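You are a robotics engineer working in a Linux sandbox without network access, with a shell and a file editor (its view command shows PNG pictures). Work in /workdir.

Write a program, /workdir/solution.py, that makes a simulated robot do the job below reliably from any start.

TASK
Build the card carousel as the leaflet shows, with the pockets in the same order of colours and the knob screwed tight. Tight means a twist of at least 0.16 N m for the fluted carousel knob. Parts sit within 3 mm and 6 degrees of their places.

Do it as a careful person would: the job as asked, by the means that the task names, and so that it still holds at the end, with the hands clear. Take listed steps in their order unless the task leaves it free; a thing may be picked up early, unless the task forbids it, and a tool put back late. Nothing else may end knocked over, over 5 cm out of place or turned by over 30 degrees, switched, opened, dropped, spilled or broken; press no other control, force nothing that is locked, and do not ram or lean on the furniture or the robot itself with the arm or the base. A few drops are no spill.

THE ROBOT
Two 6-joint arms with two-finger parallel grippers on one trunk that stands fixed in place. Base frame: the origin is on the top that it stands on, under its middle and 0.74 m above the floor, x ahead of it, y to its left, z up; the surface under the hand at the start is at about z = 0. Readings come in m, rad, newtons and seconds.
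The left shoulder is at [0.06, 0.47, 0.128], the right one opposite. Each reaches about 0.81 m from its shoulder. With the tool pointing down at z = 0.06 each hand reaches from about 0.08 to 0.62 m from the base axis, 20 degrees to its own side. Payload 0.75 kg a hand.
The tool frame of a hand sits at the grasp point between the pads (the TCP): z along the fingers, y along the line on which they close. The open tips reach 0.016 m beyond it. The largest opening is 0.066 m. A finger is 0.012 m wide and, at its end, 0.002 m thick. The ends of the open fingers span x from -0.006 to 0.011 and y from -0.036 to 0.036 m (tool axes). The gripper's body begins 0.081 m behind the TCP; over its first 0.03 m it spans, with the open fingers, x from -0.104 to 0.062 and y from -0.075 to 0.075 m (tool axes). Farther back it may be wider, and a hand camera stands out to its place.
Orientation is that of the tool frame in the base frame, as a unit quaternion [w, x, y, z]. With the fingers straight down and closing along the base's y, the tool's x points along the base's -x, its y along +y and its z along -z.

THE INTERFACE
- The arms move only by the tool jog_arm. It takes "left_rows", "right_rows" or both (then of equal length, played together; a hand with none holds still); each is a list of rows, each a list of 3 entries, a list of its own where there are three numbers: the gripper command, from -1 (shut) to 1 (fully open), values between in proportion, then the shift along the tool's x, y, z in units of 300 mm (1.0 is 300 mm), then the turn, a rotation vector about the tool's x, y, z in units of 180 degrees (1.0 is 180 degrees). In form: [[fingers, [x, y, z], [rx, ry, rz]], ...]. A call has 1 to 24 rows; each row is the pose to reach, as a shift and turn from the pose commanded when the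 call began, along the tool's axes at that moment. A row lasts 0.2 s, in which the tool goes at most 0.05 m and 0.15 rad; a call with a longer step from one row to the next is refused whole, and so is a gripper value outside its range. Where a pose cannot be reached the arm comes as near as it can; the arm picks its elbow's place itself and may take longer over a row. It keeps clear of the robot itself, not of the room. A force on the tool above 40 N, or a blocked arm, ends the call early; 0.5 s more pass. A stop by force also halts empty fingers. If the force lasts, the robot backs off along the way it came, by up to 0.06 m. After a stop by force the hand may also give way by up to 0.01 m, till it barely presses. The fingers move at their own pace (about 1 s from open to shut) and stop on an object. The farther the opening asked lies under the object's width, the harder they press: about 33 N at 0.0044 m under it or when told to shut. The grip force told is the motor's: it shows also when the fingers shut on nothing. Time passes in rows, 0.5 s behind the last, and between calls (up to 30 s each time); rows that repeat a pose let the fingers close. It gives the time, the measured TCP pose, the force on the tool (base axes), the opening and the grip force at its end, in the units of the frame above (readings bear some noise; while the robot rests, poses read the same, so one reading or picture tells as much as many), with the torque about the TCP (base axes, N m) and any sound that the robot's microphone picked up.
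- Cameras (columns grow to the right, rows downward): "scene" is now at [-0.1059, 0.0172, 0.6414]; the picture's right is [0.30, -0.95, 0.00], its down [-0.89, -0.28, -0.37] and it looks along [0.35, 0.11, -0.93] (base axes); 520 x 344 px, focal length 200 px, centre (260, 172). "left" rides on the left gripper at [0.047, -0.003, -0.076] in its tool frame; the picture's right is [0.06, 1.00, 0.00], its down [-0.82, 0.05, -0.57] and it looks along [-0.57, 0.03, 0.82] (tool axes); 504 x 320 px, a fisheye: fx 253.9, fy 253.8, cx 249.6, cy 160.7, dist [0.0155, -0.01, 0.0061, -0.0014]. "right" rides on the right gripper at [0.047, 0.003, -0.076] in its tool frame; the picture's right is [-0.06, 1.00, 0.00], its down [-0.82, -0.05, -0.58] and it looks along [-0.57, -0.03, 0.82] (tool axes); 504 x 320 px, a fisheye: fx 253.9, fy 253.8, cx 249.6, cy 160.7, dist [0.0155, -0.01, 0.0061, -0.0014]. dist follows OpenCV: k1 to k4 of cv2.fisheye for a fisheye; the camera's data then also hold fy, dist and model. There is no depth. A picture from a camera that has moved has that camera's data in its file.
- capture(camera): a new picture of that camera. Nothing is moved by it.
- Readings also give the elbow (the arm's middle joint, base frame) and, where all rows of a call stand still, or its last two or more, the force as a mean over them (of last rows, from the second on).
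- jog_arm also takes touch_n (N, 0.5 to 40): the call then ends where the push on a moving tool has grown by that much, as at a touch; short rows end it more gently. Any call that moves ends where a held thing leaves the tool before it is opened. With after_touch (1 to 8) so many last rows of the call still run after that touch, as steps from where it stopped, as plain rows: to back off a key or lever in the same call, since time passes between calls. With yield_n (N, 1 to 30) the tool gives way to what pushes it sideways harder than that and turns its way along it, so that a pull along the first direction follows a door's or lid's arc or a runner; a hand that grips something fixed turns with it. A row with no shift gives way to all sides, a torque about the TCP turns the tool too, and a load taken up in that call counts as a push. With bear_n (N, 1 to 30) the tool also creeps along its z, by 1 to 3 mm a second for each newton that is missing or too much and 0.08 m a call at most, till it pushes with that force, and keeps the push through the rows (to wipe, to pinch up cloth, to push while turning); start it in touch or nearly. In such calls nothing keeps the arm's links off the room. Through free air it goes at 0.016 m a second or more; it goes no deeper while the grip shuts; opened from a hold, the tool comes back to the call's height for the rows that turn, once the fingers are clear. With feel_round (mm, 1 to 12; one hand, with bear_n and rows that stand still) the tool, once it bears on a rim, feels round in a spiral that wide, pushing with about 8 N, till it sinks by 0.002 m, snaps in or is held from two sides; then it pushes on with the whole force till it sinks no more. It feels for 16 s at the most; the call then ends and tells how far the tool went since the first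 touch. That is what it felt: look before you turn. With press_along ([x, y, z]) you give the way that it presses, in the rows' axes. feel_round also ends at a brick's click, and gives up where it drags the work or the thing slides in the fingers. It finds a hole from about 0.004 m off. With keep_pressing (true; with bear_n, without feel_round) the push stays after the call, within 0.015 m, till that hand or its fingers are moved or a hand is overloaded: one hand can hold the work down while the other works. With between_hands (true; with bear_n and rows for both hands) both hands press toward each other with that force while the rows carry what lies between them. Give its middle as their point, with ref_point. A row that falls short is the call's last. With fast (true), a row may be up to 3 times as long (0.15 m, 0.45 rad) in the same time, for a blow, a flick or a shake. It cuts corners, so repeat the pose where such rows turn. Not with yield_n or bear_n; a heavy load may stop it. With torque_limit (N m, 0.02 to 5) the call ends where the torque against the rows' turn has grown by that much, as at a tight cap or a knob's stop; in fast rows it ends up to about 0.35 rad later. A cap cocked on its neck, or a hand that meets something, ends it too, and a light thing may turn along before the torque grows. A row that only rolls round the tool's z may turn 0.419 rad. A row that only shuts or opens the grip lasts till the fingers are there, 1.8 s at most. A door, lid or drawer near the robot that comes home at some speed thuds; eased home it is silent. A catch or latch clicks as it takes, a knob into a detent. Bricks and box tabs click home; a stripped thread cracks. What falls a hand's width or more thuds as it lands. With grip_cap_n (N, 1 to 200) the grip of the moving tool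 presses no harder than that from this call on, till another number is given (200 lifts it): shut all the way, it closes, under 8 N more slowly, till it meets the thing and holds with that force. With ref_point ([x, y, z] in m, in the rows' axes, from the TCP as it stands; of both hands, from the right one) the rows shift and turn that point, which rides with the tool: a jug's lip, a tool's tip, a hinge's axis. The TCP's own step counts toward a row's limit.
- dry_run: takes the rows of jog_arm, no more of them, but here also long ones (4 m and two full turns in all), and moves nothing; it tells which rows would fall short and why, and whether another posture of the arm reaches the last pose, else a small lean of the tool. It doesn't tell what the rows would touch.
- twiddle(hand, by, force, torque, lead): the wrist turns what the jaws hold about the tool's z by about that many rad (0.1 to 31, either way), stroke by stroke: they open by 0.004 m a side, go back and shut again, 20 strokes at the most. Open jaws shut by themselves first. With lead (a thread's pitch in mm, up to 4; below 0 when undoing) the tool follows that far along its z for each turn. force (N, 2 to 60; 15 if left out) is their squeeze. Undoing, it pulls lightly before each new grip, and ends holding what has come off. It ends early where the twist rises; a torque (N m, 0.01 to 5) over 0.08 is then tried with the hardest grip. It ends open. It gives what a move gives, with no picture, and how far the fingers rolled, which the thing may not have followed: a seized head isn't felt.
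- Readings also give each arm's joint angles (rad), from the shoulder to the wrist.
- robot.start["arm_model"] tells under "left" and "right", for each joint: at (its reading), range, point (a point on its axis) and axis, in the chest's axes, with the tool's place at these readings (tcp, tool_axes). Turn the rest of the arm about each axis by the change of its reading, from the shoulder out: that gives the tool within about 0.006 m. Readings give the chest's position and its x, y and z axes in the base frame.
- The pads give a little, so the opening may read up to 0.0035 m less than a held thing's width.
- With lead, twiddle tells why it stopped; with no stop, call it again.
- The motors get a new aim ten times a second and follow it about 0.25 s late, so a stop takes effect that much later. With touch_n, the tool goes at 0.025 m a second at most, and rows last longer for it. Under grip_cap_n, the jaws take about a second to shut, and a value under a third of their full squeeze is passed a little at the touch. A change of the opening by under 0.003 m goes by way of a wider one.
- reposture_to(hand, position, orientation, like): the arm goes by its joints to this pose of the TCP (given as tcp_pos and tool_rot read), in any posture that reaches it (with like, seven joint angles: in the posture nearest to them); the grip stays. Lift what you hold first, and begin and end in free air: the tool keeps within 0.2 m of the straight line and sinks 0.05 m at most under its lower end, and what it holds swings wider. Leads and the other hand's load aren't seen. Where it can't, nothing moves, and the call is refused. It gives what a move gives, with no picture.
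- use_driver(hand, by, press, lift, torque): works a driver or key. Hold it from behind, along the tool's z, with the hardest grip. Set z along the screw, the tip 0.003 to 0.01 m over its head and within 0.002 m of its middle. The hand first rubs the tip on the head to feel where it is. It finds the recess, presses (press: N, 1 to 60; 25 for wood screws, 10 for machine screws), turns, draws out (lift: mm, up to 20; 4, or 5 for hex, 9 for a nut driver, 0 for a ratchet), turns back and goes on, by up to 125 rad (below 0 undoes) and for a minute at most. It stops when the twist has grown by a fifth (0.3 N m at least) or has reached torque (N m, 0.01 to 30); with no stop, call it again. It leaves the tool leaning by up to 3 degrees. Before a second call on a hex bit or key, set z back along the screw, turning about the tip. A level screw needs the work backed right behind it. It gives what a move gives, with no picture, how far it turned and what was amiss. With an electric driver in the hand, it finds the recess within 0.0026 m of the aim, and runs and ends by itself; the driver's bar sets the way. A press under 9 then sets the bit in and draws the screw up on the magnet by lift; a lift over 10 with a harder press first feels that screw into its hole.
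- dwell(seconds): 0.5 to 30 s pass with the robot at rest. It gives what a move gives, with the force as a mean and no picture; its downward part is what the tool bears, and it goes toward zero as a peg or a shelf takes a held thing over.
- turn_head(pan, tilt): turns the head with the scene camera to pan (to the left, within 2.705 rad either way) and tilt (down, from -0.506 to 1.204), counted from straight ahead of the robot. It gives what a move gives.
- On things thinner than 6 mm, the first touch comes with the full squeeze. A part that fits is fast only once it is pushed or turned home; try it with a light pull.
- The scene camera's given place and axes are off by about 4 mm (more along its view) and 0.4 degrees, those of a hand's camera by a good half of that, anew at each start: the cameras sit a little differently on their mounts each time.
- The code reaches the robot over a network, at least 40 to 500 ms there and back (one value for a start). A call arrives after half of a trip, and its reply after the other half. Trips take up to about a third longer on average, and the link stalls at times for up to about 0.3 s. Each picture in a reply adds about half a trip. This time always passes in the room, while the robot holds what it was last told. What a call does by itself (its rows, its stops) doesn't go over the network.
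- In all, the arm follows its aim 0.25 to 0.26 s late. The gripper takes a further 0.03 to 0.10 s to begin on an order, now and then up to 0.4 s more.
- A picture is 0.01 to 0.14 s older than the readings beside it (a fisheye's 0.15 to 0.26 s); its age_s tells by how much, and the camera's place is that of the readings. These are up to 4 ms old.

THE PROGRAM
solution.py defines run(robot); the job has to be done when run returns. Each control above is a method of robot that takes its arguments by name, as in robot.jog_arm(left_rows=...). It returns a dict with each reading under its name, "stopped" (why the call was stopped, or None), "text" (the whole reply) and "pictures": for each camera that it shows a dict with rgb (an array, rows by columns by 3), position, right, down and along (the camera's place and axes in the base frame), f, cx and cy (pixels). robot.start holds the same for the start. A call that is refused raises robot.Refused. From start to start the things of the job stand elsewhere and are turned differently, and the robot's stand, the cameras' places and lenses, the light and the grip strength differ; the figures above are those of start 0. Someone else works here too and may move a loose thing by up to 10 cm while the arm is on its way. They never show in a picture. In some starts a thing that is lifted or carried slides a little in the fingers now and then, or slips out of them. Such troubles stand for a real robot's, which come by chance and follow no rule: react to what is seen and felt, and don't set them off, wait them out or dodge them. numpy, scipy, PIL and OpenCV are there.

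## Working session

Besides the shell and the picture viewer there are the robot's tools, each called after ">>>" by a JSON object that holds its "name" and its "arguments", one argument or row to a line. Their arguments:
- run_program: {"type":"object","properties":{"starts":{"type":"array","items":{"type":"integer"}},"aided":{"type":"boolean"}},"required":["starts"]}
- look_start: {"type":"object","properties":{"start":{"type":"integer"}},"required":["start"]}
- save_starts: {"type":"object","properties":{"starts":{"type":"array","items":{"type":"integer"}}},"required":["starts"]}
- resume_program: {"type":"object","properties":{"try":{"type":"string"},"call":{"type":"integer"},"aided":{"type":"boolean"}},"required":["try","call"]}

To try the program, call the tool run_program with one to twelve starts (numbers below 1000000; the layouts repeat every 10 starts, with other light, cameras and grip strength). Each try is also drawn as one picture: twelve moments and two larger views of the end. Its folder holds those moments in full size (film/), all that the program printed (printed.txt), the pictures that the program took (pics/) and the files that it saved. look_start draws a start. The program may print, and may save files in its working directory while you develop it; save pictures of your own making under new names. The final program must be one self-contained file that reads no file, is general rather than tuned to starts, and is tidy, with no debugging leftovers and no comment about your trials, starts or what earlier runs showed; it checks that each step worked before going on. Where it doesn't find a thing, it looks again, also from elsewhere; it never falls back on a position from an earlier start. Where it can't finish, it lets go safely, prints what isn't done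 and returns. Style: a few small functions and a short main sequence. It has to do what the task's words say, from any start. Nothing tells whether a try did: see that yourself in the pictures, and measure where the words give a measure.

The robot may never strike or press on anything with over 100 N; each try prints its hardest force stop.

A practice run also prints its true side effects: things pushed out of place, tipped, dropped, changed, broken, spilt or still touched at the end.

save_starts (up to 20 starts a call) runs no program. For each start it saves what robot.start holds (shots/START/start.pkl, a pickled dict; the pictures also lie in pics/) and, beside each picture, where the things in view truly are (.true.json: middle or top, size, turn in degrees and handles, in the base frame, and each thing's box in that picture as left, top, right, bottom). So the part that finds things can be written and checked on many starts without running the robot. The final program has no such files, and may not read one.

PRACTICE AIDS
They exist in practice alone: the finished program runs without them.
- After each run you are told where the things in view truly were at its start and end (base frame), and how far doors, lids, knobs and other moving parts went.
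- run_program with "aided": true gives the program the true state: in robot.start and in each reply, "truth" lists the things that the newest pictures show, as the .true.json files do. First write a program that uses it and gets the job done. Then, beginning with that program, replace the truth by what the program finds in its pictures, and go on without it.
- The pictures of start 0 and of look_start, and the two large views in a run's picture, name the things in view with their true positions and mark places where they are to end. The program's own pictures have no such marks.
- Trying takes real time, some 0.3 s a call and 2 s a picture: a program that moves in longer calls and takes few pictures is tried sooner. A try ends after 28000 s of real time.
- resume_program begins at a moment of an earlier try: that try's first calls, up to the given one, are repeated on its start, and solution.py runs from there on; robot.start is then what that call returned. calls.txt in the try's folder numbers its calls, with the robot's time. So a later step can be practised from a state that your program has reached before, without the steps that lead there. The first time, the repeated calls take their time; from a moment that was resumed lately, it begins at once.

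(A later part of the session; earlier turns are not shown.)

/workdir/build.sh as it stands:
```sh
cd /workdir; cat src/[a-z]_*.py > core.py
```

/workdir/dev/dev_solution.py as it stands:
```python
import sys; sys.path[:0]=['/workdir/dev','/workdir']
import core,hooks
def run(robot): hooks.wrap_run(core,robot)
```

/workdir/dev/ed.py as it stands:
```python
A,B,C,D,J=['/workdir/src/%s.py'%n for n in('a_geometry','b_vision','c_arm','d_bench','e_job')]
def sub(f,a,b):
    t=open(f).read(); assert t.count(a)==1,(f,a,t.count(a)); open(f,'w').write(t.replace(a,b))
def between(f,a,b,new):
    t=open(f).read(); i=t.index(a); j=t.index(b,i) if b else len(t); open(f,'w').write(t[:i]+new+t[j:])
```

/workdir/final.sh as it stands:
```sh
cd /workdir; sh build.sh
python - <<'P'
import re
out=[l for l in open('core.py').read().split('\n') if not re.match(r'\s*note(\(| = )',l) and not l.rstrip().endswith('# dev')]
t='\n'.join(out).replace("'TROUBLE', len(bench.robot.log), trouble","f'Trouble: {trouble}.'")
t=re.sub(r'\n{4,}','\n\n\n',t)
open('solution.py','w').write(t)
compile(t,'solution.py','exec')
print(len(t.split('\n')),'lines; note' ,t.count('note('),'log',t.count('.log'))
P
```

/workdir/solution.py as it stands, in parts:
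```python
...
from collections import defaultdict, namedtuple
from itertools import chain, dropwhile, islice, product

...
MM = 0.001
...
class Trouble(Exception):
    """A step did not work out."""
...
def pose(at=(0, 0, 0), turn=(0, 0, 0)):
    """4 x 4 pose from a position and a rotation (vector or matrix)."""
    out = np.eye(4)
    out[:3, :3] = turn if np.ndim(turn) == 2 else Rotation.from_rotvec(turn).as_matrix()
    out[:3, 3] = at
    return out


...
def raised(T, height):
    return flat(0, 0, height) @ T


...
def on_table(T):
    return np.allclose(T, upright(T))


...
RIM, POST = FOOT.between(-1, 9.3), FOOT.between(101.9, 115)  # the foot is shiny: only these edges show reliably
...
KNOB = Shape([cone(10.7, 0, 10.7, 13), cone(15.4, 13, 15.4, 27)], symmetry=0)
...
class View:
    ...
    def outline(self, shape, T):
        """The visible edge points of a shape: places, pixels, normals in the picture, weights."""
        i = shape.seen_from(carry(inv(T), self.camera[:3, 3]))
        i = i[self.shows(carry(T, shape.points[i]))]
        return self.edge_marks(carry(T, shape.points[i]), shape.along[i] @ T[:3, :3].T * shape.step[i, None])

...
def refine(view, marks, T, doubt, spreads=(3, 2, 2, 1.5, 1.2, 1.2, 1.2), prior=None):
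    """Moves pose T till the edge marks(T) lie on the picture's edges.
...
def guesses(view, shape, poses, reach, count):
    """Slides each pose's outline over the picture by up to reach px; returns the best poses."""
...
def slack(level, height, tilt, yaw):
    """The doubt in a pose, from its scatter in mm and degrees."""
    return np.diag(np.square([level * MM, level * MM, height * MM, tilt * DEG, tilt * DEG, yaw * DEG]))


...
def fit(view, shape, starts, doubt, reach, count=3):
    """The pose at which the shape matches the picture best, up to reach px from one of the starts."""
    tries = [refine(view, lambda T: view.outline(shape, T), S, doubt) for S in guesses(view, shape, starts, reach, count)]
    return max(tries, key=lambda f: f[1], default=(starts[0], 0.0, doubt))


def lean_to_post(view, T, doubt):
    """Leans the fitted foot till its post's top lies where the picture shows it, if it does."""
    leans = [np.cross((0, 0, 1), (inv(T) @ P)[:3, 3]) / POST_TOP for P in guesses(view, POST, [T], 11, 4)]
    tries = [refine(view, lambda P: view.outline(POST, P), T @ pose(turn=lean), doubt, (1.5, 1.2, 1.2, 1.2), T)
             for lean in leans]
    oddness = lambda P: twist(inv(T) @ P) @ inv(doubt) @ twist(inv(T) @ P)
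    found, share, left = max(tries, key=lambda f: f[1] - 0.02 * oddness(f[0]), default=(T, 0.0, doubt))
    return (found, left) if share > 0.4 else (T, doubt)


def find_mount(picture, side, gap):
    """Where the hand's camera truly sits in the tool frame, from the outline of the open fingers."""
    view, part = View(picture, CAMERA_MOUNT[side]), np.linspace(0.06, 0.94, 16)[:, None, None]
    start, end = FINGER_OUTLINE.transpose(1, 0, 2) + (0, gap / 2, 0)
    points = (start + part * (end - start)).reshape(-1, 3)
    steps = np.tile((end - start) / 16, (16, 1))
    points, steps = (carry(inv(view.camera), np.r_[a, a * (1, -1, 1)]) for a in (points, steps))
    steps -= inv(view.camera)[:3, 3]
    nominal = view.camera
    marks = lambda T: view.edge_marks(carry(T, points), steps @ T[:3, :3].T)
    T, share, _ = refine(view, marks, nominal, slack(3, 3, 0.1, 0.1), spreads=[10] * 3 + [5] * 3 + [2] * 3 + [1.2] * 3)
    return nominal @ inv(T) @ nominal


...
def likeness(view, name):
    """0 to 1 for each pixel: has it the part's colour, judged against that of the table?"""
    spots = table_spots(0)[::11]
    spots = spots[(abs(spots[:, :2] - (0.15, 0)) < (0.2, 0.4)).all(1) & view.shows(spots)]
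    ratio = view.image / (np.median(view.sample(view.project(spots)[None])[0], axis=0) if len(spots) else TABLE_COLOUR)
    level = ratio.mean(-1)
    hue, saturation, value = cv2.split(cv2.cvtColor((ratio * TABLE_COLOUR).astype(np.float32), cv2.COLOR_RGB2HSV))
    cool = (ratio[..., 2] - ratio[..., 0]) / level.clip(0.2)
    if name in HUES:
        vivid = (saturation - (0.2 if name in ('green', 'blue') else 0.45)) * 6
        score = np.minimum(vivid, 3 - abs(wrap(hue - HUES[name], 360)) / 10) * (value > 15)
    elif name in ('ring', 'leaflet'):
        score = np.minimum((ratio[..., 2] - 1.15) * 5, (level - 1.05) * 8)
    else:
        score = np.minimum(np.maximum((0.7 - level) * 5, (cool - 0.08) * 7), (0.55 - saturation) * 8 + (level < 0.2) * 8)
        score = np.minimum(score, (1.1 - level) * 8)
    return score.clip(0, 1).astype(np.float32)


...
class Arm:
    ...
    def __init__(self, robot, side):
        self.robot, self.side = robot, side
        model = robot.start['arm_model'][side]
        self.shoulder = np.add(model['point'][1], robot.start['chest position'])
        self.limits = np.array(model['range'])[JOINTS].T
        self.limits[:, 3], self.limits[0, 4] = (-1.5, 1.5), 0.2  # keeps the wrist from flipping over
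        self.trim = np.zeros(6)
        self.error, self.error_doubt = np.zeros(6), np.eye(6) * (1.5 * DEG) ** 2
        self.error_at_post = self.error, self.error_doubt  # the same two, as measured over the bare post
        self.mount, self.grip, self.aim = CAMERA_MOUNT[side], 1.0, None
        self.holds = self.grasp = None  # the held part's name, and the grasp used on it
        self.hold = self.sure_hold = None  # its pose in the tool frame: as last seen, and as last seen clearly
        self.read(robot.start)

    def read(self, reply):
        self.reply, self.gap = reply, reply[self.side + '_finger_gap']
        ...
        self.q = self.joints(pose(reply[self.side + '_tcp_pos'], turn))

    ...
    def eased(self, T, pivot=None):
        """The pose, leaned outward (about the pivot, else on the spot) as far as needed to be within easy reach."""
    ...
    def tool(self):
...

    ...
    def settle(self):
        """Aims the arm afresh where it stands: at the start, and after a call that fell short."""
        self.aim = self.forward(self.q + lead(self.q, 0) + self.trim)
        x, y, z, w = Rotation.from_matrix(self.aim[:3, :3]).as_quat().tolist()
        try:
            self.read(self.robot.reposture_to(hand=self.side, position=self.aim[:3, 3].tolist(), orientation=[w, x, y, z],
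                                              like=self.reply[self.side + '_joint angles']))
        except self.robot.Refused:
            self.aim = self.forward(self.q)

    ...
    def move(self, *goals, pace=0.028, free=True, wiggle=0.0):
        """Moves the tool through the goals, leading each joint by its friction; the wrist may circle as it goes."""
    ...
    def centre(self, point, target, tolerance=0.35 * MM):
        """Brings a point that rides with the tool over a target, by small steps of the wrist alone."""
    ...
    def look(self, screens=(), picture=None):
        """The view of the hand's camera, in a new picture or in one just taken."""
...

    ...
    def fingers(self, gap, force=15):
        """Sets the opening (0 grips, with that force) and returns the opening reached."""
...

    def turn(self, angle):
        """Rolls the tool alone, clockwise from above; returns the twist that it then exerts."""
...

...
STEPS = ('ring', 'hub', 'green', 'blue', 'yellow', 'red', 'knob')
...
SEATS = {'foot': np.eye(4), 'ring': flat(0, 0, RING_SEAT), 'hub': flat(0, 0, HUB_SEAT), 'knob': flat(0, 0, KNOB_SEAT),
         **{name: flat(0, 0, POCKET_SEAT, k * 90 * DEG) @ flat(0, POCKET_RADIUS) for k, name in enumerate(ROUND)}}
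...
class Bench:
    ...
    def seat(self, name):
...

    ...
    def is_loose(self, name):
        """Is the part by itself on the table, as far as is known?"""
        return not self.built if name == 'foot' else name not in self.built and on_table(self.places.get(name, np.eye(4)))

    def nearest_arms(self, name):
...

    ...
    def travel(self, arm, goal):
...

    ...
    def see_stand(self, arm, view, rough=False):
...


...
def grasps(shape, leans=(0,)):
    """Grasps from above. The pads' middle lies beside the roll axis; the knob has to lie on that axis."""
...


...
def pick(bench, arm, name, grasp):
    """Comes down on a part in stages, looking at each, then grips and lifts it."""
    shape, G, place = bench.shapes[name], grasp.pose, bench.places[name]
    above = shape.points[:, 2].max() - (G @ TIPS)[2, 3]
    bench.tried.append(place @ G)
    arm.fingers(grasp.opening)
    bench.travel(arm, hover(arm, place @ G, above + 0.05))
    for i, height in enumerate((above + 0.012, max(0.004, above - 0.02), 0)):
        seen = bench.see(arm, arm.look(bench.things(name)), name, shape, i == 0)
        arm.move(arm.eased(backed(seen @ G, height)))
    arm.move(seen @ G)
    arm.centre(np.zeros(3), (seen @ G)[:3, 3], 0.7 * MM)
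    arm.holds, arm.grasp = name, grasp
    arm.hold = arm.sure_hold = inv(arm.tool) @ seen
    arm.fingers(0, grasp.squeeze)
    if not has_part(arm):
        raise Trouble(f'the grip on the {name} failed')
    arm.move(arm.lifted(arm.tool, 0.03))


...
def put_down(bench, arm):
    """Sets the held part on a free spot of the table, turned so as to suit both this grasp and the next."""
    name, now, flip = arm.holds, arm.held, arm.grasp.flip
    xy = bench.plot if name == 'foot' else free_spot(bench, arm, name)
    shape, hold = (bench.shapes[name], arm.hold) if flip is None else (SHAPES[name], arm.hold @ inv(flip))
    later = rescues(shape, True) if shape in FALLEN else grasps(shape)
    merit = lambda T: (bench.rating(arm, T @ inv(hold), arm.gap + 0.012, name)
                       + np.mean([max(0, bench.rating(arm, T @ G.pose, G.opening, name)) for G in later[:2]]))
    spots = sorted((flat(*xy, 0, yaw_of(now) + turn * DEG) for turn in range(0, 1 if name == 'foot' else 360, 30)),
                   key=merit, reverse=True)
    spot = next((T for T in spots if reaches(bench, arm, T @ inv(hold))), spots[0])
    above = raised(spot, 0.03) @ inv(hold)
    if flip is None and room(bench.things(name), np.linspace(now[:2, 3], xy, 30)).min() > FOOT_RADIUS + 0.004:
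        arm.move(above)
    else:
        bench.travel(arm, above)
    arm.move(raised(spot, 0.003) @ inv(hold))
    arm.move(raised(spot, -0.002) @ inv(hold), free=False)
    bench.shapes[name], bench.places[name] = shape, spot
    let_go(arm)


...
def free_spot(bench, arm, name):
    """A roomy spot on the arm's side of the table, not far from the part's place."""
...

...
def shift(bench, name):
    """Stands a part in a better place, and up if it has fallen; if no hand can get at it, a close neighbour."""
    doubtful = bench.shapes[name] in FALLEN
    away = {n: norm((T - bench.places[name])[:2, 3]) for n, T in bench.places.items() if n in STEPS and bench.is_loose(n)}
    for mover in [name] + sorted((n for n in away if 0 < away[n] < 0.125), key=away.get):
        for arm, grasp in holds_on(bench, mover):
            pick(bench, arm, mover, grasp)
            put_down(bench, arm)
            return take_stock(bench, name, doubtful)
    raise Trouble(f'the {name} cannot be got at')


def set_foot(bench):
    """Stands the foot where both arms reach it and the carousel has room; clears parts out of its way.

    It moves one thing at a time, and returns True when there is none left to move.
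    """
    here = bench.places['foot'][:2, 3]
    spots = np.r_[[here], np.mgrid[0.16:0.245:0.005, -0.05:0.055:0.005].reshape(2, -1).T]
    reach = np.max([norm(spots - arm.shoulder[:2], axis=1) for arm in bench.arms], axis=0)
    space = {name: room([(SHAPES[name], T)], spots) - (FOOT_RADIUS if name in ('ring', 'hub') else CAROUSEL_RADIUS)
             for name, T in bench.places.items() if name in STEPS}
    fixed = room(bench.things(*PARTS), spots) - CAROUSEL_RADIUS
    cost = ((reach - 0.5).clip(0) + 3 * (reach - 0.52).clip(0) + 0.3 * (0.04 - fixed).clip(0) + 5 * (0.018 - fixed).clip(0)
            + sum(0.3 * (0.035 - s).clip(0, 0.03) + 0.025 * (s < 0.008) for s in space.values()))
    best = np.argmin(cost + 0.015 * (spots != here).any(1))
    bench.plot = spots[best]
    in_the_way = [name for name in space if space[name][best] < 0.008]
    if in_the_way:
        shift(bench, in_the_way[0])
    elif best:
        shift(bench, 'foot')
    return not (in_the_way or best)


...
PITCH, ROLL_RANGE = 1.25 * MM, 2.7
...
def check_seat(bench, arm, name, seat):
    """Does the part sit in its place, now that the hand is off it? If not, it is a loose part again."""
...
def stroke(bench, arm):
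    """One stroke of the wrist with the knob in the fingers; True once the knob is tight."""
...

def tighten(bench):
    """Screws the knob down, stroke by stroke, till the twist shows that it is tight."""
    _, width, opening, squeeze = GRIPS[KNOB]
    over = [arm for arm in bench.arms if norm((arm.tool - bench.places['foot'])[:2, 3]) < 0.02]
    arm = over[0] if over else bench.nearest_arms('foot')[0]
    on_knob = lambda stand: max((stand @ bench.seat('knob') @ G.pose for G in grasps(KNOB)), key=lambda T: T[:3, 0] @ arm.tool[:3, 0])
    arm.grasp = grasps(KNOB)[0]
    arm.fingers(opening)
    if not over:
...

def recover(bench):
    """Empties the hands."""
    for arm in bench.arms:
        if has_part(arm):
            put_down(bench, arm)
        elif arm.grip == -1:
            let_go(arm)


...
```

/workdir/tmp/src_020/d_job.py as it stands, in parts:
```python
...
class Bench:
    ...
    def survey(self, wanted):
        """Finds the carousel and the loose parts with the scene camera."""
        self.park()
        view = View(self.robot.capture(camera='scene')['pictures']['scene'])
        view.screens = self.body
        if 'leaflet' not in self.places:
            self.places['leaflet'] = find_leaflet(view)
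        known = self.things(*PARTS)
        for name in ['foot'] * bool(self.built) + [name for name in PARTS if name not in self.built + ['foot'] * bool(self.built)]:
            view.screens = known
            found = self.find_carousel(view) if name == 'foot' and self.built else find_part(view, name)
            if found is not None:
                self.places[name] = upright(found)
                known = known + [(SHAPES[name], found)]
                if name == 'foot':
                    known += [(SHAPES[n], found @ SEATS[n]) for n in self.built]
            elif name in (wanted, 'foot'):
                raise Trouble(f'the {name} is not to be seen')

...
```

```bash
cd /workdir; cat > tmp/e12.py <<'P'
from ed import *
sub(B,'''    tries = [refine(view, lambda T: view.outline(shape, T), S, doubt) for S in guesses(view, shape, starts, reach, count)]
''','''    tries = [refine(view, partial(view.outline, shape), T, doubt) for T in guesses(view, shape, starts, reach, count)]
''')
sub(B,'''    tries = [refine(view, lambda P: view.outline(POST, P), T @ pose(turn=lean), doubt, (1.5, 1.2, 1.2, 1.2), T)''',
'''    tries = [refine(view, partial(view.outline, POST), T @ pose(turn=lean), doubt, (1.5, 1.2, 1.2, 1.2), T)''')
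sub(A,"from itertools import","from functools import partial\nfrom itertools import")
sub(B,'''        score = np.minimum(np.maximum((0.7 - level) * 5, (cool - 0.08) * 7), (0.55 - saturation) * 8 + (level < 0.2) * 8)
        score = np.minimum(score, (1.1 - level) * 8)
''','''        dull = (0.55 - saturation) * 8 + (level < 0.2) * 8
        score = np.min([np.maximum((0.7 - level) * 5, (cool - 0.08) * 7), dull, (1.1 - level) * 8], axis=0)
''')
sub(B,'''    T, share, _ = refine(view, marks, nominal, slack(3, 3, 0.1, 0.1), spreads=[10] * 3 + [5] * 3 + [2] * 3 + [1.2] * 3)
''','''    T = refine(view, marks, nominal, slack(3, 3, 0.1, 0.1), spreads=np.repeat((10, 5, 2, 1.2), 3))[0]
''')
sub(C,'''            self.read(self.robot.reposture_to(hand=self.side, position=self.aim[:3, 3].tolist(), orientation=[w, x, y, z],
                                              like=self.reply[self.side + '_joint angles']))
''','''            self.read(self.robot.reposture_to(hand=self.side, position=self.aim[:3, 3].tolist(),
                                              orientation=[w, x, y, z], like=self.reply[self.side + '_joint angles']))
''')
sub(D,'''        return not self.built if name == 'foot' else name not in self.built and on_table(self.places.get(name, np.eye(4)))
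''','''        if name == 'foot':
            return not self.built
        return name not in self.built and (name not in self.places or on_table(self.places[name]))
''')
sub(J,'''    away = {n: norm((T - bench.places[name])[:2, 3]) for n, T in bench.places.items() if n in STEPS and bench.is_loose(n)}
''','''    away = {other: norm((T - bench.places[name])[:2, 3]) for other, T in bench.places.items()
            if other in STEPS and bench.is_loose(other)}
''')
sub(J,"sorted((n for n in away if 0 < away[n] < 0.125), key=away.get)","sorted((other for other in away if 0 < away[other] < 0.125), key=away.get)")
sub(J,'''    cost = ((reach - 0.5).clip(0) + 3 * (reach - 0.52).clip(0) + 0.3 * (0.04 - fixed).clip(0) + 5 * (0.018 - fixed).clip(0)
''','''    cost = ((reach - 0.5).clip(0) + 3 * (reach - 0.52).clip(0)
            + 0.3 * (0.04 - fixed).clip(0) + 5 * (0.018 - fixed).clip(0)
''')
between(J,"def tighten(bench):","def recover(bench):",'''def on_knob(bench, arm, stand):
    """The grasp on the knob, where it sits on the post, that needs the least roll of the tool."""
    return max((stand @ bench.seat('knob') @ G.pose for G in grasps(KNOB)), key=lambda T: T[:3, 0] @ arm.tool[:3, 0])


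def grip_knob(bench, arm):
    """Rolls the open hand back, centres it on the knob and grips."""
    arm.turn(0.1 - ROLL_RANGE - arm.q[5])
    for _ in range(3):
        goal = on_knob(bench, arm, bench.see_stand(arm, arm.look()))
        if abs(goal[2, 3] - arm.tool[2, 3]) < 2.5 * MM and arm.centre(np.zeros(3), goal[:3, 3], 0.6 * MM) < MM:
            break
        arm.move(goal)
    if arm.fingers(0, arm.grasp.squeeze) < arm.grasp.width / 2:
        bench.built.remove('knob')
        raise Trouble('the knob is not on the post')
    if abs(arm.gap - arm.grasp.width) > 3 * MM:
        raise Trouble('the grip on the knob failed')


def tighten(bench):
    """Screws the knob down, stroke by stroke, till the twist shows that it is tight."""
    over = [arm for arm in bench.arms if norm((arm.tool - bench.places['foot'])[:2, 3]) < 0.02]
    arm = (over or bench.nearest_arms('foot'))[0]
    arm.grasp = grasps(KNOB)[0]
    arm.fingers(arm.grasp.opening)
    if not over:
        bench.travel(arm, raised(on_knob(bench, arm, bench.places['foot']), 0.05))
        arm.move(raised(on_knob(bench, arm, bench.see_stand(arm, arm.look(), rough=True)), 0.025))
    for _ in range(12):
        grip_knob(bench, arm)
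        tight = stroke(bench, arm)
        arm.fingers(arm.grasp.opening)
        if tight:
            arm.move(arm.eased(raised(arm.tool, 0.03)))
            return check_seat(bench, arm, 'knob', SEATS['knob'])
    raise Trouble('the knob does not come tight')


''')
P
PYTHONPATH=dev python tmp/e12.py; sh final.sh; awk 'length>120 {print FILENAME": "FNR": "length": "$0}' solution.py
python - <<'P'
import ast,re,collections
src=open('/workdir/solution.py').read(); t=ast.parse(src)
names=collections.Counter(n.id for n in ast.walk(t) if isinstance(n,ast.Name) and isinstance(n.ctx,ast.Load))
names+=collections.Counter(n.attr for n in ast.walk(t) if isinstance(n,ast.Attribute) and isinstance(n.ctx,ast.Load))
defs=[n.name for n in ast.walk(t) if isinstance(n,(ast.FunctionDef,ast.ClassDef))]+[n.id for n in ast.walk(t) if isinstance(n,ast.Name) and isinstance(n.ctx,ast.Store)]+[n.attr for n in ast.walk(t) if isinstance(n,ast.Attribute) and isinstance(n.ctx,ast.Store)]+[a.asname or a.name for n in ast.walk(t) if isinstance(n,(ast.Import,ast.ImportFrom)) for a in n.names]
print('unused',{d for d in defs if not names[d]})
for f in ast.walk(t):
    if isinstance(f,ast.FunctionDef):
        L={n.id for n in ast.walk(f) if isinstance(n,ast.Name) and isinstance(n.ctx,ast.Load)}
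        S={n.id for n in ast.walk(f) if isinstance(n,ast.Name) and isinstance(n.ctx,ast.Store)}|{a.arg for a in f.args.args}
        if S-L-{'_','self'}: print(f.name,S-L-{'_','self'})
print(sorted(((f.end_lineno-f.lineno+1,f.name) for f in ast.walk(t) if isinstance(f,ast.FunctionDef)),reverse=True)[:10])
P
tail -45 solution.py
```

```text
1299 lines; note 0 log 0
unused {'run', '_'}
[(27, '__init__'), (22, 'set_foot'), (21, 'refine'), (20, 'put_down'), (20, 'guesses'), (20, 'check_hold'), (18, 'pick'), (18, 'mount'), (17, 'tighten'), (17, 'likeness')]


def do_step(bench, name):
    """One step of the leaflet, tried afresh after any trouble; True if it is done."""
    bench.tried = []
    for attempt in range(8):
        try:
            recover(bench)
            take_stock(bench, name, doubtful=attempt > 0)
            if not bench.built:
                any(set_foot(bench) for _ in range(4))
            if name not in bench.built:
                mount(bench, name)
            if name == 'knob':
                tighten(bench)
            return True
        except Trouble as trouble:
            print(f'Trouble: {trouble}.')
    return False


def get_ready(bench):
    for arm in bench.arms:
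        arm.mount = find_mount(bench.robot.start['pictures'][arm.side], arm.side, arm.gap)
        arm.settle()
    bench.robot.turn_head(pan=0, tilt=1.2)


def withdraw(bench):
    """Empties the hands and takes them clear."""
    for _ in range(3):
        try:
            recover(bench)
            return bench.park()
        except Trouble as trouble:
            print(f'Trouble: {trouble}.')
    print('Not done: the hands are not both empty and clear.')


def run(robot):
    bench = Bench(robot)
    get_ready(bench)
    undone = list(dropwhile(lambda name: do_step(bench, name), STEPS))
    withdraw(bench)
    print(f'Not done: {", ".join(undone)}.' if undone else 'The carousel is built and its knob is tight.')
```

>>> {"name": "run_program", "arguments": {
  "starts": [100,101,102,103,104,105,106,107,108,109]
}}

```text
start 100: the program ran to its end; ended at 1340 s after 638 calls; force stops 0; side effects: none; picture: runs/047_start100/film.png
truly, at the start (base frame, m): carousel foot middle [0.239, -0.035, 0.057], turned -19.0 degrees; white thrust ring middle [0.168, -0.173, 0.004], turned 40.0 degrees; grey carousel hub middle [0.053, 0.266, 0.035], turned 79.0 degrees; red card pocket middle [0.066, -0.099, 0.025], turned 84.0 degrees; yellow card pocket middle [0.196, 0.356, 0.025], turned -125.0 degrees; blue card pocket middle [0.204, 0.102, 0.025], turned 163.0 degrees; green card pocket middle [0.17, -0.274, 0.025], turned 120.0 degrees; fluted carousel knob middle [0.048, -0.229, 0.014], turned 28.0 degrees; leaflet middle [0.46, 0.045, 0.133], turned -87.0 degrees
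truly, at the end (base frame, m): carousel foot middle [0.189, -0.021, 0.057], turned -63.0 degrees; white thrust ring middle [0.19, -0.02, 0.026], turned -34.0 degrees; grey carousel hub middle [0.189, -0.021, 0.066], turned 1.0 degrees; red card pocket middle [0.191, -0.081, 0.064], turned 1.0 degrees; yellow card pocket middle [0.249, -0.02, 0.064], turned 92.0 degrees; blue card pocket middle [0.188, 0.038, 0.064], turned -179.0 degrees; green card pocket middle [0.13, -0.023, 0.064], turned -88.0 degrees; fluted carousel knob middle [0.189, -0.021, 0.115], turned -45.0 degrees
Trouble: the foot is not where it was.
The carousel is built and its knob is tight.

start 101: the program ran to its end; ended at 814 s after 453 calls; force stops 0; side effects: none; picture: runs/047_start101/film.png
truly, at the start (base frame, m): carousel foot middle [0.122, 0.093, 0.057], turned 92.0 degrees; white thrust ring middle [0.157, 0.222, 0.004], turned -164.0 degrees; grey carousel hub middle [0.214, -0.126, 0.035], turned 9.0 degrees; red card pocket middle [0.247, 0.214, 0.025], turned -101.0 degrees; yellow card pocket middle [0.242, -0.281, 0.025], turned 43.0 degrees; blue card pocket middle [0.06, -0.167, 0.025], turned 40.0 degrees; green card pocket middle [0.196, 0.341, 0.025], turned 169.0 degrees; fluted carousel knob middle [0.095, 0.223, 0.014], turned 138.0 degrees
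truly, at the end (base frame, m): carousel foot middle [0.193, 0.031, 0.057], turned 87.0 degrees; white thrust ring middle [0.194, 0.031, 0.026], turned 20.0 degrees; grey carousel hub middle [0.194, 0.031, 0.066], turned 29.0 degrees; red card pocket middle [0.165, 0.083, 0.064], turned -149.0 degrees; yellow card pocket middle [0.142, 0.002, 0.064], turned -61.0 degrees; blue card pocket middle [0.222, -0.021, 0.064], turned 27.0 degrees; green card pocket middle [0.246, 0.06, 0.064], turned 121.0 degrees; fluted carousel knob middle [0.193, 0.031, 0.115], turned 128.0 degrees
Trouble: the foot is not where it was.
The carousel is built and its knob is tight.

start 102: the program ran to its end; ended at 1100 s after 580 calls; force stops 0; side effects: none; picture: runs/047_start102/film.png
truly, at the start (base frame, m): carousel foot middle [0.164, -0.053, 0.057], turned -43.0 degrees; white thrust ring middle [0.29, -0.251, 0.004], turned -36.0 degrees; grey carousel hub middle [0.063, 0.257, 0.035], turned 176.0 degrees; red card pocket middle [0.078, -0.238, 0.025], turned 122.0 degrees; yellow card pocket middle [0.261, 0.379, 0.025], turned 161.0 degrees; blue card pocket middle [0.151, 0.124, 0.025], turned 130.0 degrees; green card pocket middle [0.134, -0.345, 0.025], turned -165.0 degrees; fluted carousel knob middle [-0.017, -0.253, 0.014], turned 155.0 degrees; leaflet middle [0.48, -0.005, 0.133], turned -99.0 degrees
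truly, at the end (base frame, m): carousel foot middle [0.235, -0.003, 0.057], turned -74.0 degrees; white thrust ring middle [0.235, -0.004, 0.026], turned -77.0 degrees; grey carousel hub middle [0.236, -0.003, 0.066], turned 104.0 degrees; red card pocket middle [0.25, -0.061, 0.064], turned 14.0 degrees; yellow card pocket middle [0.294, 0.011, 0.064], turned 105.0 degrees; blue card pocket middle [0.222, 0.055, 0.064], turned -167.0 degrees; green card pocket middle [0.178, -0.017, 0.064], turned -77.0 degrees; fluted carousel knob middle [0.235, -0.003, 0.115], turned 92.0 degrees
Trouble: the foot is not where it was.
The carousel is built and its knob is tight.

start 103: the program ran to its end; ended at 1028 s after 515 calls; force stops 0; side effects: none; picture: runs/047_start103/film.png
truly, at the start (base frame, m): carousel foot middle [0.186, 0.058, 0.057], turned -10.0 degrees; white thrust ring middle [0.204, -0.337, 0.004], turned -40.0 degrees; grey carousel hub middle [0.064, 0.304, 0.035], turned -61.0 degrees; red card pocket middle [0.202, -0.136, 0.025], turned 105.0 degrees; yellow card pocket middle [0.191, 0.298, 0.025], turned -92.0 degrees; blue card pocket middle [0.348, 0.278, 0.025], turned -90.0 degrees; green card pocket middle [0.057, -0.328, 0.025], turned -167.0 degrees; fluted carousel knob middle [0.05, -0.117, 0.014], turned -1.0 degrees
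truly, at the end (base frame, m): carousel foot middle [0.183, 0.02, 0.057], turned -73.0 degrees; white thrust ring middle [0.183, 0.019, 0.026], turned -74.0 degrees; grey carousel hub middle [0.183, 0.02, 0.066], turned 163.0 degrees; red card pocket middle [0.166, -0.036, 0.064], turned -17.0 degrees; yellow card pocket middle [0.24, 0.002, 0.064], turned 72.0 degrees; blue card pocket middle [0.201, 0.076, 0.064], turned 163.0 degrees; green card pocket middle [0.127, 0.038, 0.064], turned -108.0 degrees; fluted carousel knob middle [0.183, 0.02, 0.115], turned -51.0 degrees
Trouble: the hub is not where it was.
The carousel is built and its knob is tight.

start 104: the program ran to its end; ended at 854 s after 510 calls; force stops 0; side effects: none; picture: runs/047_start104/film.png
truly, at the start (base frame, m): carousel foot middle [0.145, -0.052, 0.057], turned 87.0 degrees; white thrust ring middle [0.314, 0.082, 0.004], turned -176.0 degrees; grey carousel hub middle [0.111, 0.271, 0.035], turned 161.0 degrees; red card pocket middle [0.308, -0.099, 0.025], turned -103.0 degrees; yellow card pocket middle [0.211, 0.089, 0.025], turned 25.0 degrees; blue card pocket middle [0.36, 0.32, 0.025], turned -72.0 degrees; green card pocket middle [0.097, -0.25, 0.025], turned -97.0 degrees; fluted carousel knob middle [0.009, -0.302, 0.014], turned -68.0 degrees; leaflet middle [0.487, -0.009, 0.133], turned -101.0 degrees
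truly, at the end (base frame, m): carousel foot middle [0.162, -0.01, 0.057], turned 45.0 degrees; white thrust ring middle [0.162, -0.01, 0.026], turned 175.0 degrees; grey carousel hub middle [0.162, -0.01, 0.066], turned 102.0 degrees; red card pocket middle [0.174, -0.068, 0.064], turned 10.0 degrees; yellow card pocket middle [0.221, 0.002, 0.064], turned 100.0 degrees; blue card pocket middle [0.15, 0.049, 0.064], turned -169.0 degrees; green card pocket middle [0.104, -0.021, 0.064], turned -79.0 degrees; fluted carousel knob middle [0.162, -0.01, 0.115], turned -129.0 degrees
The carousel is built and its knob is tight.

start 105: the program ran to its end; ended at 731 s after 443 calls; force stops 0; side effects: none; picture: runs/047_start105/film.png
truly, at the start (base frame, m): carousel foot middle [0.21, 0.004, 0.057], turned -179.0 degrees; white thrust ring middle [0.242, -0.209, 0.004], turned 31.0 degrees; grey carousel hub middle [0.006, 0.154, 0.035], turned 143.0 degrees; red card pocket middle [0.098, -0.263, 0.025], turned -155.0 degrees; yellow card pocket middle [0.232, 0.374, 0.025], turned -24.0 degrees; blue card pocket middle [0.176, 0.174, 0.025], turned -107.0 degrees; green card pocket middle [0.155, -0.139, 0.025], turned 146.0 degrees; fluted carousel knob middle [0.036, -0.096, 0.014], turned -9.0 degrees
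truly, at the end (base frame, m): carousel foot middle [0.208, -0.002, 0.057], turned 179.0 degrees; white thrust ring middle [0.208, -0.002, 0.026], turned 8.0 degrees; grey carousel hub middle [0.207, -0.003, 0.066], turned 135.0 degrees; red card pocket middle [0.249, -0.046, 0.064], turned 45.0 degrees; yellow card pocket middle [0.249, 0.039, 0.064], turned 135.0 degrees; blue card pocket middle [0.166, 0.04, 0.064], turned -136.0 degrees; green card pocket middle [0.165, -0.045, 0.064], turned -46.0 degrees; fluted carousel knob middle [0.208, -0.002, 0.115], turned 95.0 degrees; leaflet middle [0.429, -0.102, 0.133], turned -89.0 degrees
The carousel is built and its knob is tight.

start 106: the program ran to its end; ended at 827 s after 468 calls; force stops 0; side effects: none; picture: runs/047_start106/film.png
truly, at the start (base frame, m): carousel foot middle [0.129, 0.009, 0.057], turned -87.0 degrees; white thrust ring middle [-0.011, -0.168, 0.004], turned -157.0 degrees; grey carousel hub middle [0.032, 0.243, 0.035], turned 37.0 degrees; red card pocket middle [0.138, -0.152, 0.025], turned -77.0 degrees; yellow card pocket middle [0.315, 0.365, 0.025], turned 93.0 degrees; blue card pocket middle [0.203, 0.296, 0.025], turned 91.0 degrees; green card pocket middle [0.212, -0.28, 0.025], turned 149.0 degrees; fluted carousel knob middle [0.028, -0.26, 0.014], turned 39.0 degrees; leaflet middle [0.407, 0.011, 0.133], turned -83.0 degrees
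truly, at the end (base frame, m): carousel foot middle [0.189, 0.008, 0.057], turned -138.0 degrees; white thrust ring middle [0.189, 0.008, 0.026], turned -176.0 degrees; grey carousel hub middle [0.19, 0.008, 0.066], turned -8.0 degrees; red card pocket middle [0.181, -0.051, 0.064], turned -9.0 degrees; yellow card pocket middle [0.249, -0.001, 0.064], turned 81.0 degrees; blue card pocket middle [0.198, 0.067, 0.064], turned 171.0 degrees; green card pocket middle [0.131, 0.016, 0.064], turned -98.0 degrees; fluted carousel knob middle [0.189, 0.008, 0.115], turned -44.0 degrees
The carousel is built and its knob is tight.

start 107: the program ran to its end; ended at 933 s after 449 calls; force stops 0; side effects: none; picture: runs/047_start107/film.png
truly, at the start (base frame, m): carousel foot middle [0.193, -0.016, 0.057], turned -26.0 degrees; white thrust ring middle [0.08, -0.296, 0.004], turned -155.0 degrees; grey carousel hub middle [0.072, 0.272, 0.035], turned 53.0 degrees; red card pocket middle [0.029, -0.132, 0.025], turned -29.0 degrees; yellow card pocket middle [0.261, 0.291, 0.025], turned -34.0 degrees; blue card pocket middle [0.267, 0.174, 0.025], turned -60.0 degrees; green card pocket middle [0.262, -0.344, 0.025], turned -168.0 degrees; fluted carousel knob middle [0.188, -0.204, 0.014], turned 7.0 degrees; leaflet middle [0.446, -0.046, 0.133], turned -95.0 degrees
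truly, at the end (base frame, m): carousel foot middle [0.192, -0.02, 0.057], turned -38.0 degrees; white thrust ring middle [0.192, -0.02, 0.026], turned -167.0 degrees; grey carousel hub middle [0.192, -0.021, 0.066], turned 35.0 degrees; red card pocket middle [0.226, -0.069, 0.064], turned 34.0 degrees; yellow card pocket middle [0.241, 0.013, 0.064], turned 126.0 degrees; blue card pocket middle [0.158, 0.028, 0.064], turned -146.0 degrees; green card pocket middle [0.143, -0.054, 0.064], turned -55.0 degrees; fluted carousel knob middle [0.192, -0.02, 0.115], turned 10.0 degrees
The carousel is built and its knob is tight.

start 108: the program ran to its end; ended at 720 s after 425 calls; force stops 0; side effects: none; picture: runs/047_start108/film.png
truly, at the start (base frame, m): carousel foot middle [0.15, -0.042, 0.057], turned 70.0 degrees; white thrust ring middle [-0.056, 0.24, 0.004], turned 49.0 degrees; grey carousel hub middle [0.216, -0.272, 0.035], turned -15.0 degrees; red card pocket middle [0.205, 0.177, 0.025], turned -170.0 degrees; yellow card pocket middle [0.076, -0.315, 0.025], turned -106.0 degrees; blue card pocket middle [-0.006, -0.24, 0.025], turned -80.0 degrees; green card pocket middle [0.278, 0.325, 0.025], turned 94.0 degrees; fluted carousel knob middle [0.011, 0.162, 0.014], turned -154.0 degrees
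truly, at the end (base frame, m): carousel foot middle [0.179, -0.012, 0.057], turned 38.0 degrees; white thrust ring middle [0.179, -0.013, 0.026], turned 50.0 degrees; grey carousel hub middle [0.179, -0.013, 0.066], turned 14.0 degrees; red card pocket middle [0.165, 0.045, 0.064], turned -168.0 degrees; yellow card pocket middle [0.122, -0.028, 0.064], turned -76.0 degrees; blue card pocket middle [0.193, -0.071, 0.064], turned 13.0 degrees; green card pocket middle [0.237, 0.001, 0.064], turned 104.0 degrees; fluted carousel knob middle [0.179, -0.012, 0.115], turned -180.0 degrees
The carousel is built and its knob is tight.

start 109: the program ran to its end; ended at 926 s after 549 calls; force stops 0; side effects: none; picture: runs/047_start109/film.png
truly, at the start (base frame, m): carousel foot middle [0.106, -0.137, 0.057], turned 173.0 degrees; white thrust ring middle [0.178, -0.342, 0.004], turned -123.0 degrees; grey carousel hub middle [0.203, 0.11, 0.035], turned 54.0 degrees; red card pocket middle [0.25, -0.256, 0.025], turned -18.0 degrees; yellow card pocket middle [0.284, 0.291, 0.025], turned -6.0 degrees; blue card pocket middle [0.252, -0.112, 0.025], turned 168.0 degrees; green card pocket middle [0.056, -0.291, 0.025], turned 90.0 degrees; fluted carousel knob middle [-0.016, -0.178, 0.014], turned -38.0 degrees; leaflet middle [0.454, -0.096, 0.133], turned -94.0 degrees
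truly, at the end (base frame, m): carousel foot middle [0.211, -0.007, 0.057], turned 157.0 degrees; white thrust ring middle [0.211, -0.007, 0.026], turned -100.0 degrees; grey carousel hub middle [0.211, -0.008, 0.066], turned 22.0 degrees; red card pocket middle [0.266, 0.015, 0.064], turned 113.0 degrees; yellow card pocket middle [0.188, 0.047, 0.064], turned -158.0 degrees; blue card pocket middle [0.155, -0.03, 0.064], turned -69.0 degrees; green card pocket middle [0.233, -0.063, 0.064], turned 23.0 degrees; fluted carousel knob middle [0.211, -0.007, 0.115], turned -80.0 degrees; leaflet middle [0.454, -0.096, 0.133], turned -94.0 degrees
The carousel is built and its knob is tight.
```

```bash
cd /workdir; cp solution.py tmp/fallback_047.py; cp -r src tmp/src_047; for s in 100 101 102; do echo $s; ls runs/047_start$s/pics/*scene.png | xargs -n1 basename | tr '\n' ' '; echo; done; ls runs/047_start100/pics | head -8
python - <<'P'
import glob,cv2,numpy as np
rows=[]
for s in (100,101,102):
    fs=sorted(glob.glob(f'/workdir/runs/047_start{s}/pics/*scene.png'))[1:7]
    ims=[cv2.imread(f)[40:260,110:410] for f in fs]
    for im,f in zip(ims,fs): cv2.putText(im,f'{s} '+f.split('/')[-1][:3],(3,14),0,0.5,(0,0,255),1)
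    rows.append(np.hstack(ims))
cv2.imwrite('/workdir/tmp/m.png',np.vstack(rows))
P
```

```text
100
000_scene.png 010_scene.png 039_scene.png 068_scene.png 098_scene.png 123_scene.png 135_scene.png 168_scene.png 193_scene.png 220_scene.png 244_scene.png 296_scene.png 365_scene.png 406_scene.png 454_scene.png 499_scene.png 533_scene.png 
101
000_scene.png 010_scene.png 021_scene.png 060_scene.png 122_scene.png 191_scene.png 233_scene.png 282_scene.png 320_scene.png 356_scene.png 
102
000_scene.png 010_scene.png 039_scene.png 069_scene.png 101_scene.png 113_scene.png 143_scene.png 204_scene.png 252_scene.png 281_scene.png 318_scene.png 358_scene.png 408_scene.png 463_scene.png 
000_left.json
000_left.png
000_right.json
000_right.png
000_scene.json
000_scene.png
010_scene.json
010_scene.png
```

View /workdir/tmp/m.png

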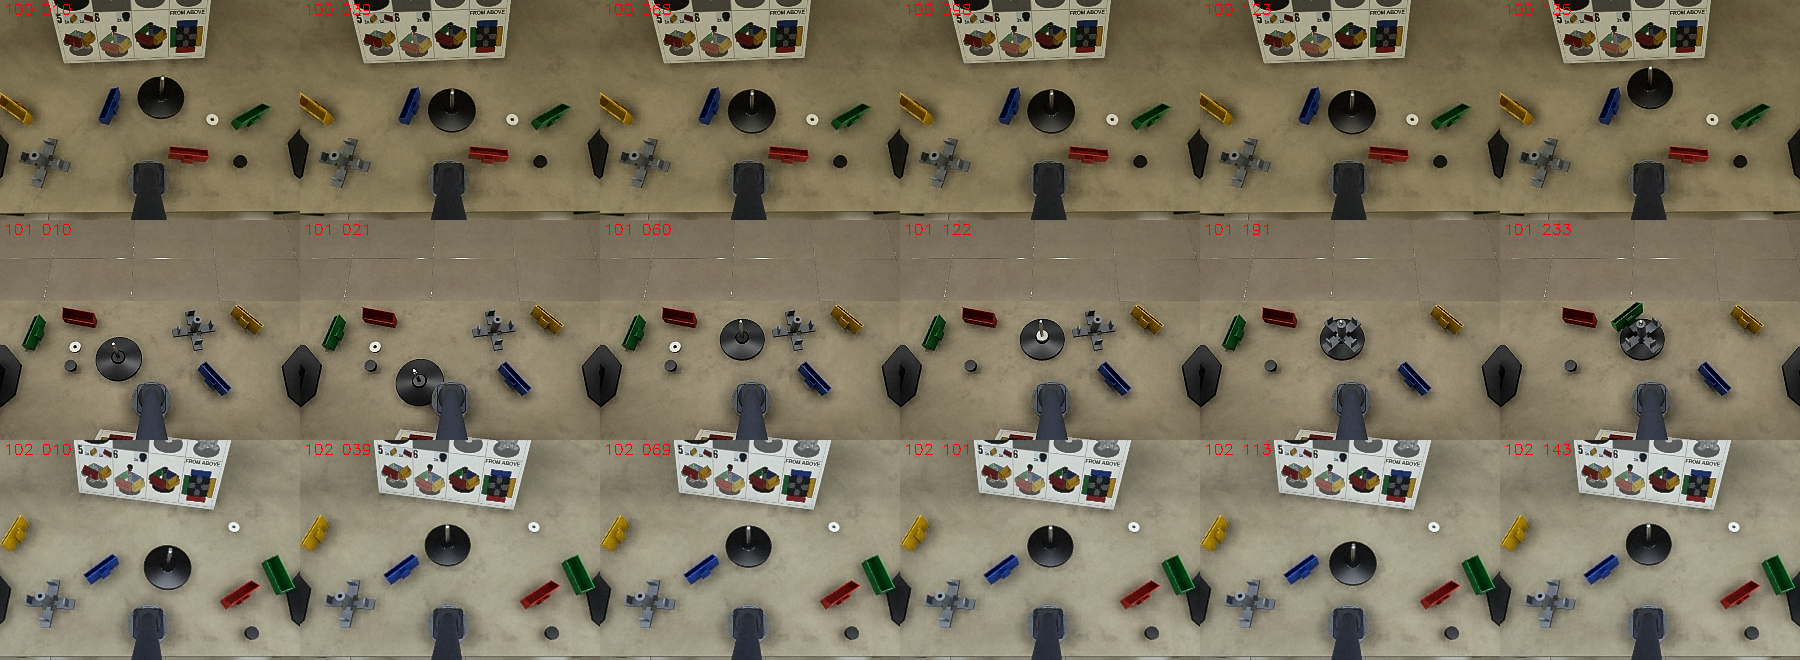

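```bash
cd /workdir; cat tmp/t_plan.py | head -30; cat runs/047_start100/pics/039_scene.json; grep -h "^foot" runs/042_*/notes.txt runs/031_*/notes.txt | cut -c1-110 | head -50
```

```text
import sys,pickle,json,time; sys.path[:0]=['.','dev']
import core; core.note=lambda *a:None
from core import *
np.set_printoptions(precision=0,suppress=True,linewidth=200)
class R:
    Refused=KeyError
    def dry_run(s,**k): return {'text':''}
def layout(i):
    r=R(); r.start=pickle.load(open(f'shots/{i}/start.pkl','rb')); b=Bench(r); tr={}
    for a in b.arms: a.aim=a.tool
    for j in range(i,40,10):
        for t in json.load(open(f'shots/{j}/pics/000_scene.true.json'))['things']:
            for n in SHAPES:
                if n in t['name']: tr[n]=t
    for n,t in tr.items(): b.places[n]=flat(*t['centre'][:2],0,(t['yaw']+(180 if n in COLOURS else 0))*DEG)
    v=View(r.start['pictures']['scene']); b.places['leaflet']=find_leaflet(v)
    return b
def shift(b,name):
    xy=b.plot if name=="foot" else free_spot(b,b.nearest_arms(name)[0],name)
    print('   shift',name,xy*1000); b.places[name]=flat(*xy,0,yaw_of(b.places[name]))
core.shift=shift
if __name__=='__main__':
  for i in range(10):
    b=layout(i); t0=time.time(); any(set_foot(b) for _ in range(4)); line=[]
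    for n in STEPS:
        turn_seats(b,n); seats=[SEATS[n]@flat(0,0,0,y) for y in np.arange(0,359*DEG,SHAPES[n].symmetry or 15*DEG)]; arm,G=plan(b,n,seats)
        line.append(f"{n[:3]}:{arm.side[0]} {b.rating(arm,b.places[n]@G.pose,G.opening,n)*1000:.0f}/{max(seat_rating(b,arm,n,s,inv(G.pose)) for s in seats)*1000:.0f}")
        del b.places[n]; b.built.append(n)
    print(i,*line,'%.1fs'%(time.time()-t0))
{"position": [-0.1036, -0.0, 0.6411], "right": [-0.0012, -1.0, 0.0], "down": [-0.9318, 0.0011, -0.3631], "along": [0.3631, -0.0004, -0.9318], "f": 257.2, "cx": 260.0, "cy": 172.0, "age_s": 0.034}foot [206.9   2.3] [206.9   2.3] [0. 0.] {'blue': 37}
foot [120.5  92.2] [180.  15.] [230.3   6. ] {'hub': 15}
foot [182.7  18.8] [182.7  18.8] [8.9 8.9] {'hub': 18}
foot [170.3 -43.6] [180. -15.] [41.7  5.4] {'blue': 17}
foot [185.3  -2.7] [180. -15.] [34.   5.4] {'blue': 17}
foot [184.5  -3.7] [180. -15.] [33.8  5.5] {'blue': 17}
foot [184.9  -5.4] [180. -15.] [33.3  5.4] {'blue': 17}
foot [187.9  53.6] [180.  15.] [95.6  5.8] {'red': 16}
foot [187.3  13.7] [187.3  13.7] [6.6 6.6] {'red': 13}
foot [187.3  13.7] [187.3  13.7] [6.6 6.6] {'red': 13}
foot [187.3  13.6] [187.3  13.6] [6.6 6.6] {'red': 13}
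foot [187.3  13.6] [187.3  13.6] [6.6 6.6] {'red': 13}
foot [187.3  13.6] [187.3  13.6] [6.6 6.6] {'red': 13}
foot [187.3  13.7] [187.3  13.7] [6.6 6.6] {'red': 13}
foot [187.3  13.7] [187.3  13.7] [6.6 6.6] {'red': 13}
foot [187.3  13.7] [187.3  13.7] [6.6 6.6] {'red': 13}
foot [143.9 -56.1] [180. -15.] [90.2 34. ] {'red': 37, 'yellow': -25}
foot [143.9 -56.1] [180. -15.] [85.7  0. ] {'red': 37}
foot [171.9 -18.9] [171.9 -18.9] [2.9 2.9] {}
foot [213.9   7.2] [213.9   7.2] [1.4 1.4] {'blue': 38}
foot [153.4 -44.8] [180. -15.] [37.3  0. ] {}
foot [182.5 -19.1] [182.5 -19.1] [4. 4.] {}
foot [ 107.5 -136.2] [180.  15.] [388.   40.2] {'blue': 14, 'hub': -30}
foot [ 107.4 -136.2] [180.  15.] [388.    6.2] {'blue': 14}
foot [176.4  14.5] [176.4  14.5] [6.2 6.2] {'blue': 15}
foot [124.6 -61.8] [180.  15.] [211.6   6.2] {'blue': 14}
foot [176.3  17. ] [176.3  17. ] [6.3 6.3] {'blue': 17}
foot [167.1 -53.7] [235.   0.] [78.8  9.3] {'blue': 9}
foot [238.2   2.2] [238.2   2.2] [12.4 12.4] {'blue': 9}
foot [193.3  59.1] [180.  15.] [125.9   6.1] {'red': 15}
foot [192.4  18.8] [192.4  18.8] [15.8 15.8] {'red': 15}
foot [149.4 -48.8] [180. -15.] [58.2 34. ] {'red': 40, 'yellow': -20}
foot [149.4 -48.8] [180. -15.] [53.3  0. ] {'red': 39}
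foot [175.6 -12.4] [175.6 -12.4] [0.5 0.5] {}
foot [191.4 -11. ] [191.4 -11. ] [0. 0.] {}
foot [248.7 -29.5] [200. -10.] [79.  11.3] {'red': 22, 'blue': 11}
foot [206.8  -5.2] [200. -10.] [35.6 11.4] {'red': 22, 'blue': 11}
foot [206.2  -4.8] [200. -10.] [35.7 11.3] {'red': 22, 'blue': 11}
foot [204.9  -4.8] [200. -10.] [36.1 11.3] {'red': 22, 'blue': 11}
foot [129.7  88. ] [180.  15.] [198.8   4.2] {'hub': 21}
foot [189.1  14.9] [189.1  14.9] [6.6 6.6] {'hub': 19}
foot [169.8 -43.8] [180. -15.] [42.6  5.6] {'blue': 16}
foot [185.3  -4.2] [180. -15.] [33.8  5.6] {'blue': 16}
foot [152.1 -63.3] [180. -15.] [109.1   5.7] {'blue': 16}
foot [185.   -2.1] [180. -15.] [34.   5.8] {'blue': 16}
foot [184.1  -4.9] [180. -15.] [33.8  5.7] {'blue': 16}
foot [183.8  -5.3] [180. -15.] [33.7  5.7] {'blue': 16}
foot [185.4  60.5] [180.  15.] [119.9   8. ] {'red': 8}
foot [187.2  21.9] [187.2  21.9] [14.4 14.4] {'red': 14}
foot [153.  -49.2] [180. -15.] [60. 34.] {'yellow': -20}
```

```bash
cd /workdir; cat > tmp/e13.py <<'P'
from ed import *
sub(J,'''    arm.holds, arm.grasp = name, grasp
''','''    arm.holds, arm.grasp, arm.offset = name, grasp, (seen - place)[:2, 3].clip(-0.015, 0.015)
''')
sub(J,'''    xy = bench.plot if name == 'foot' else free_spot(bench, arm, name)
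''','''    xy = arm.offset + (bench.plot if name == 'foot' else free_spot(bench, arm, name))
''')
sub(C,'''        self.read(robot.start)
''','''        self.offset = np.zeros(2)  # where the hand found that part, from where the scene camera had it
        self.read(robot.start)
''')
P
PYTHONPATH=dev python tmp/e13.py; sh build.sh; cp dev/dev_solution.py solution.py
```

```text
(no output)
```

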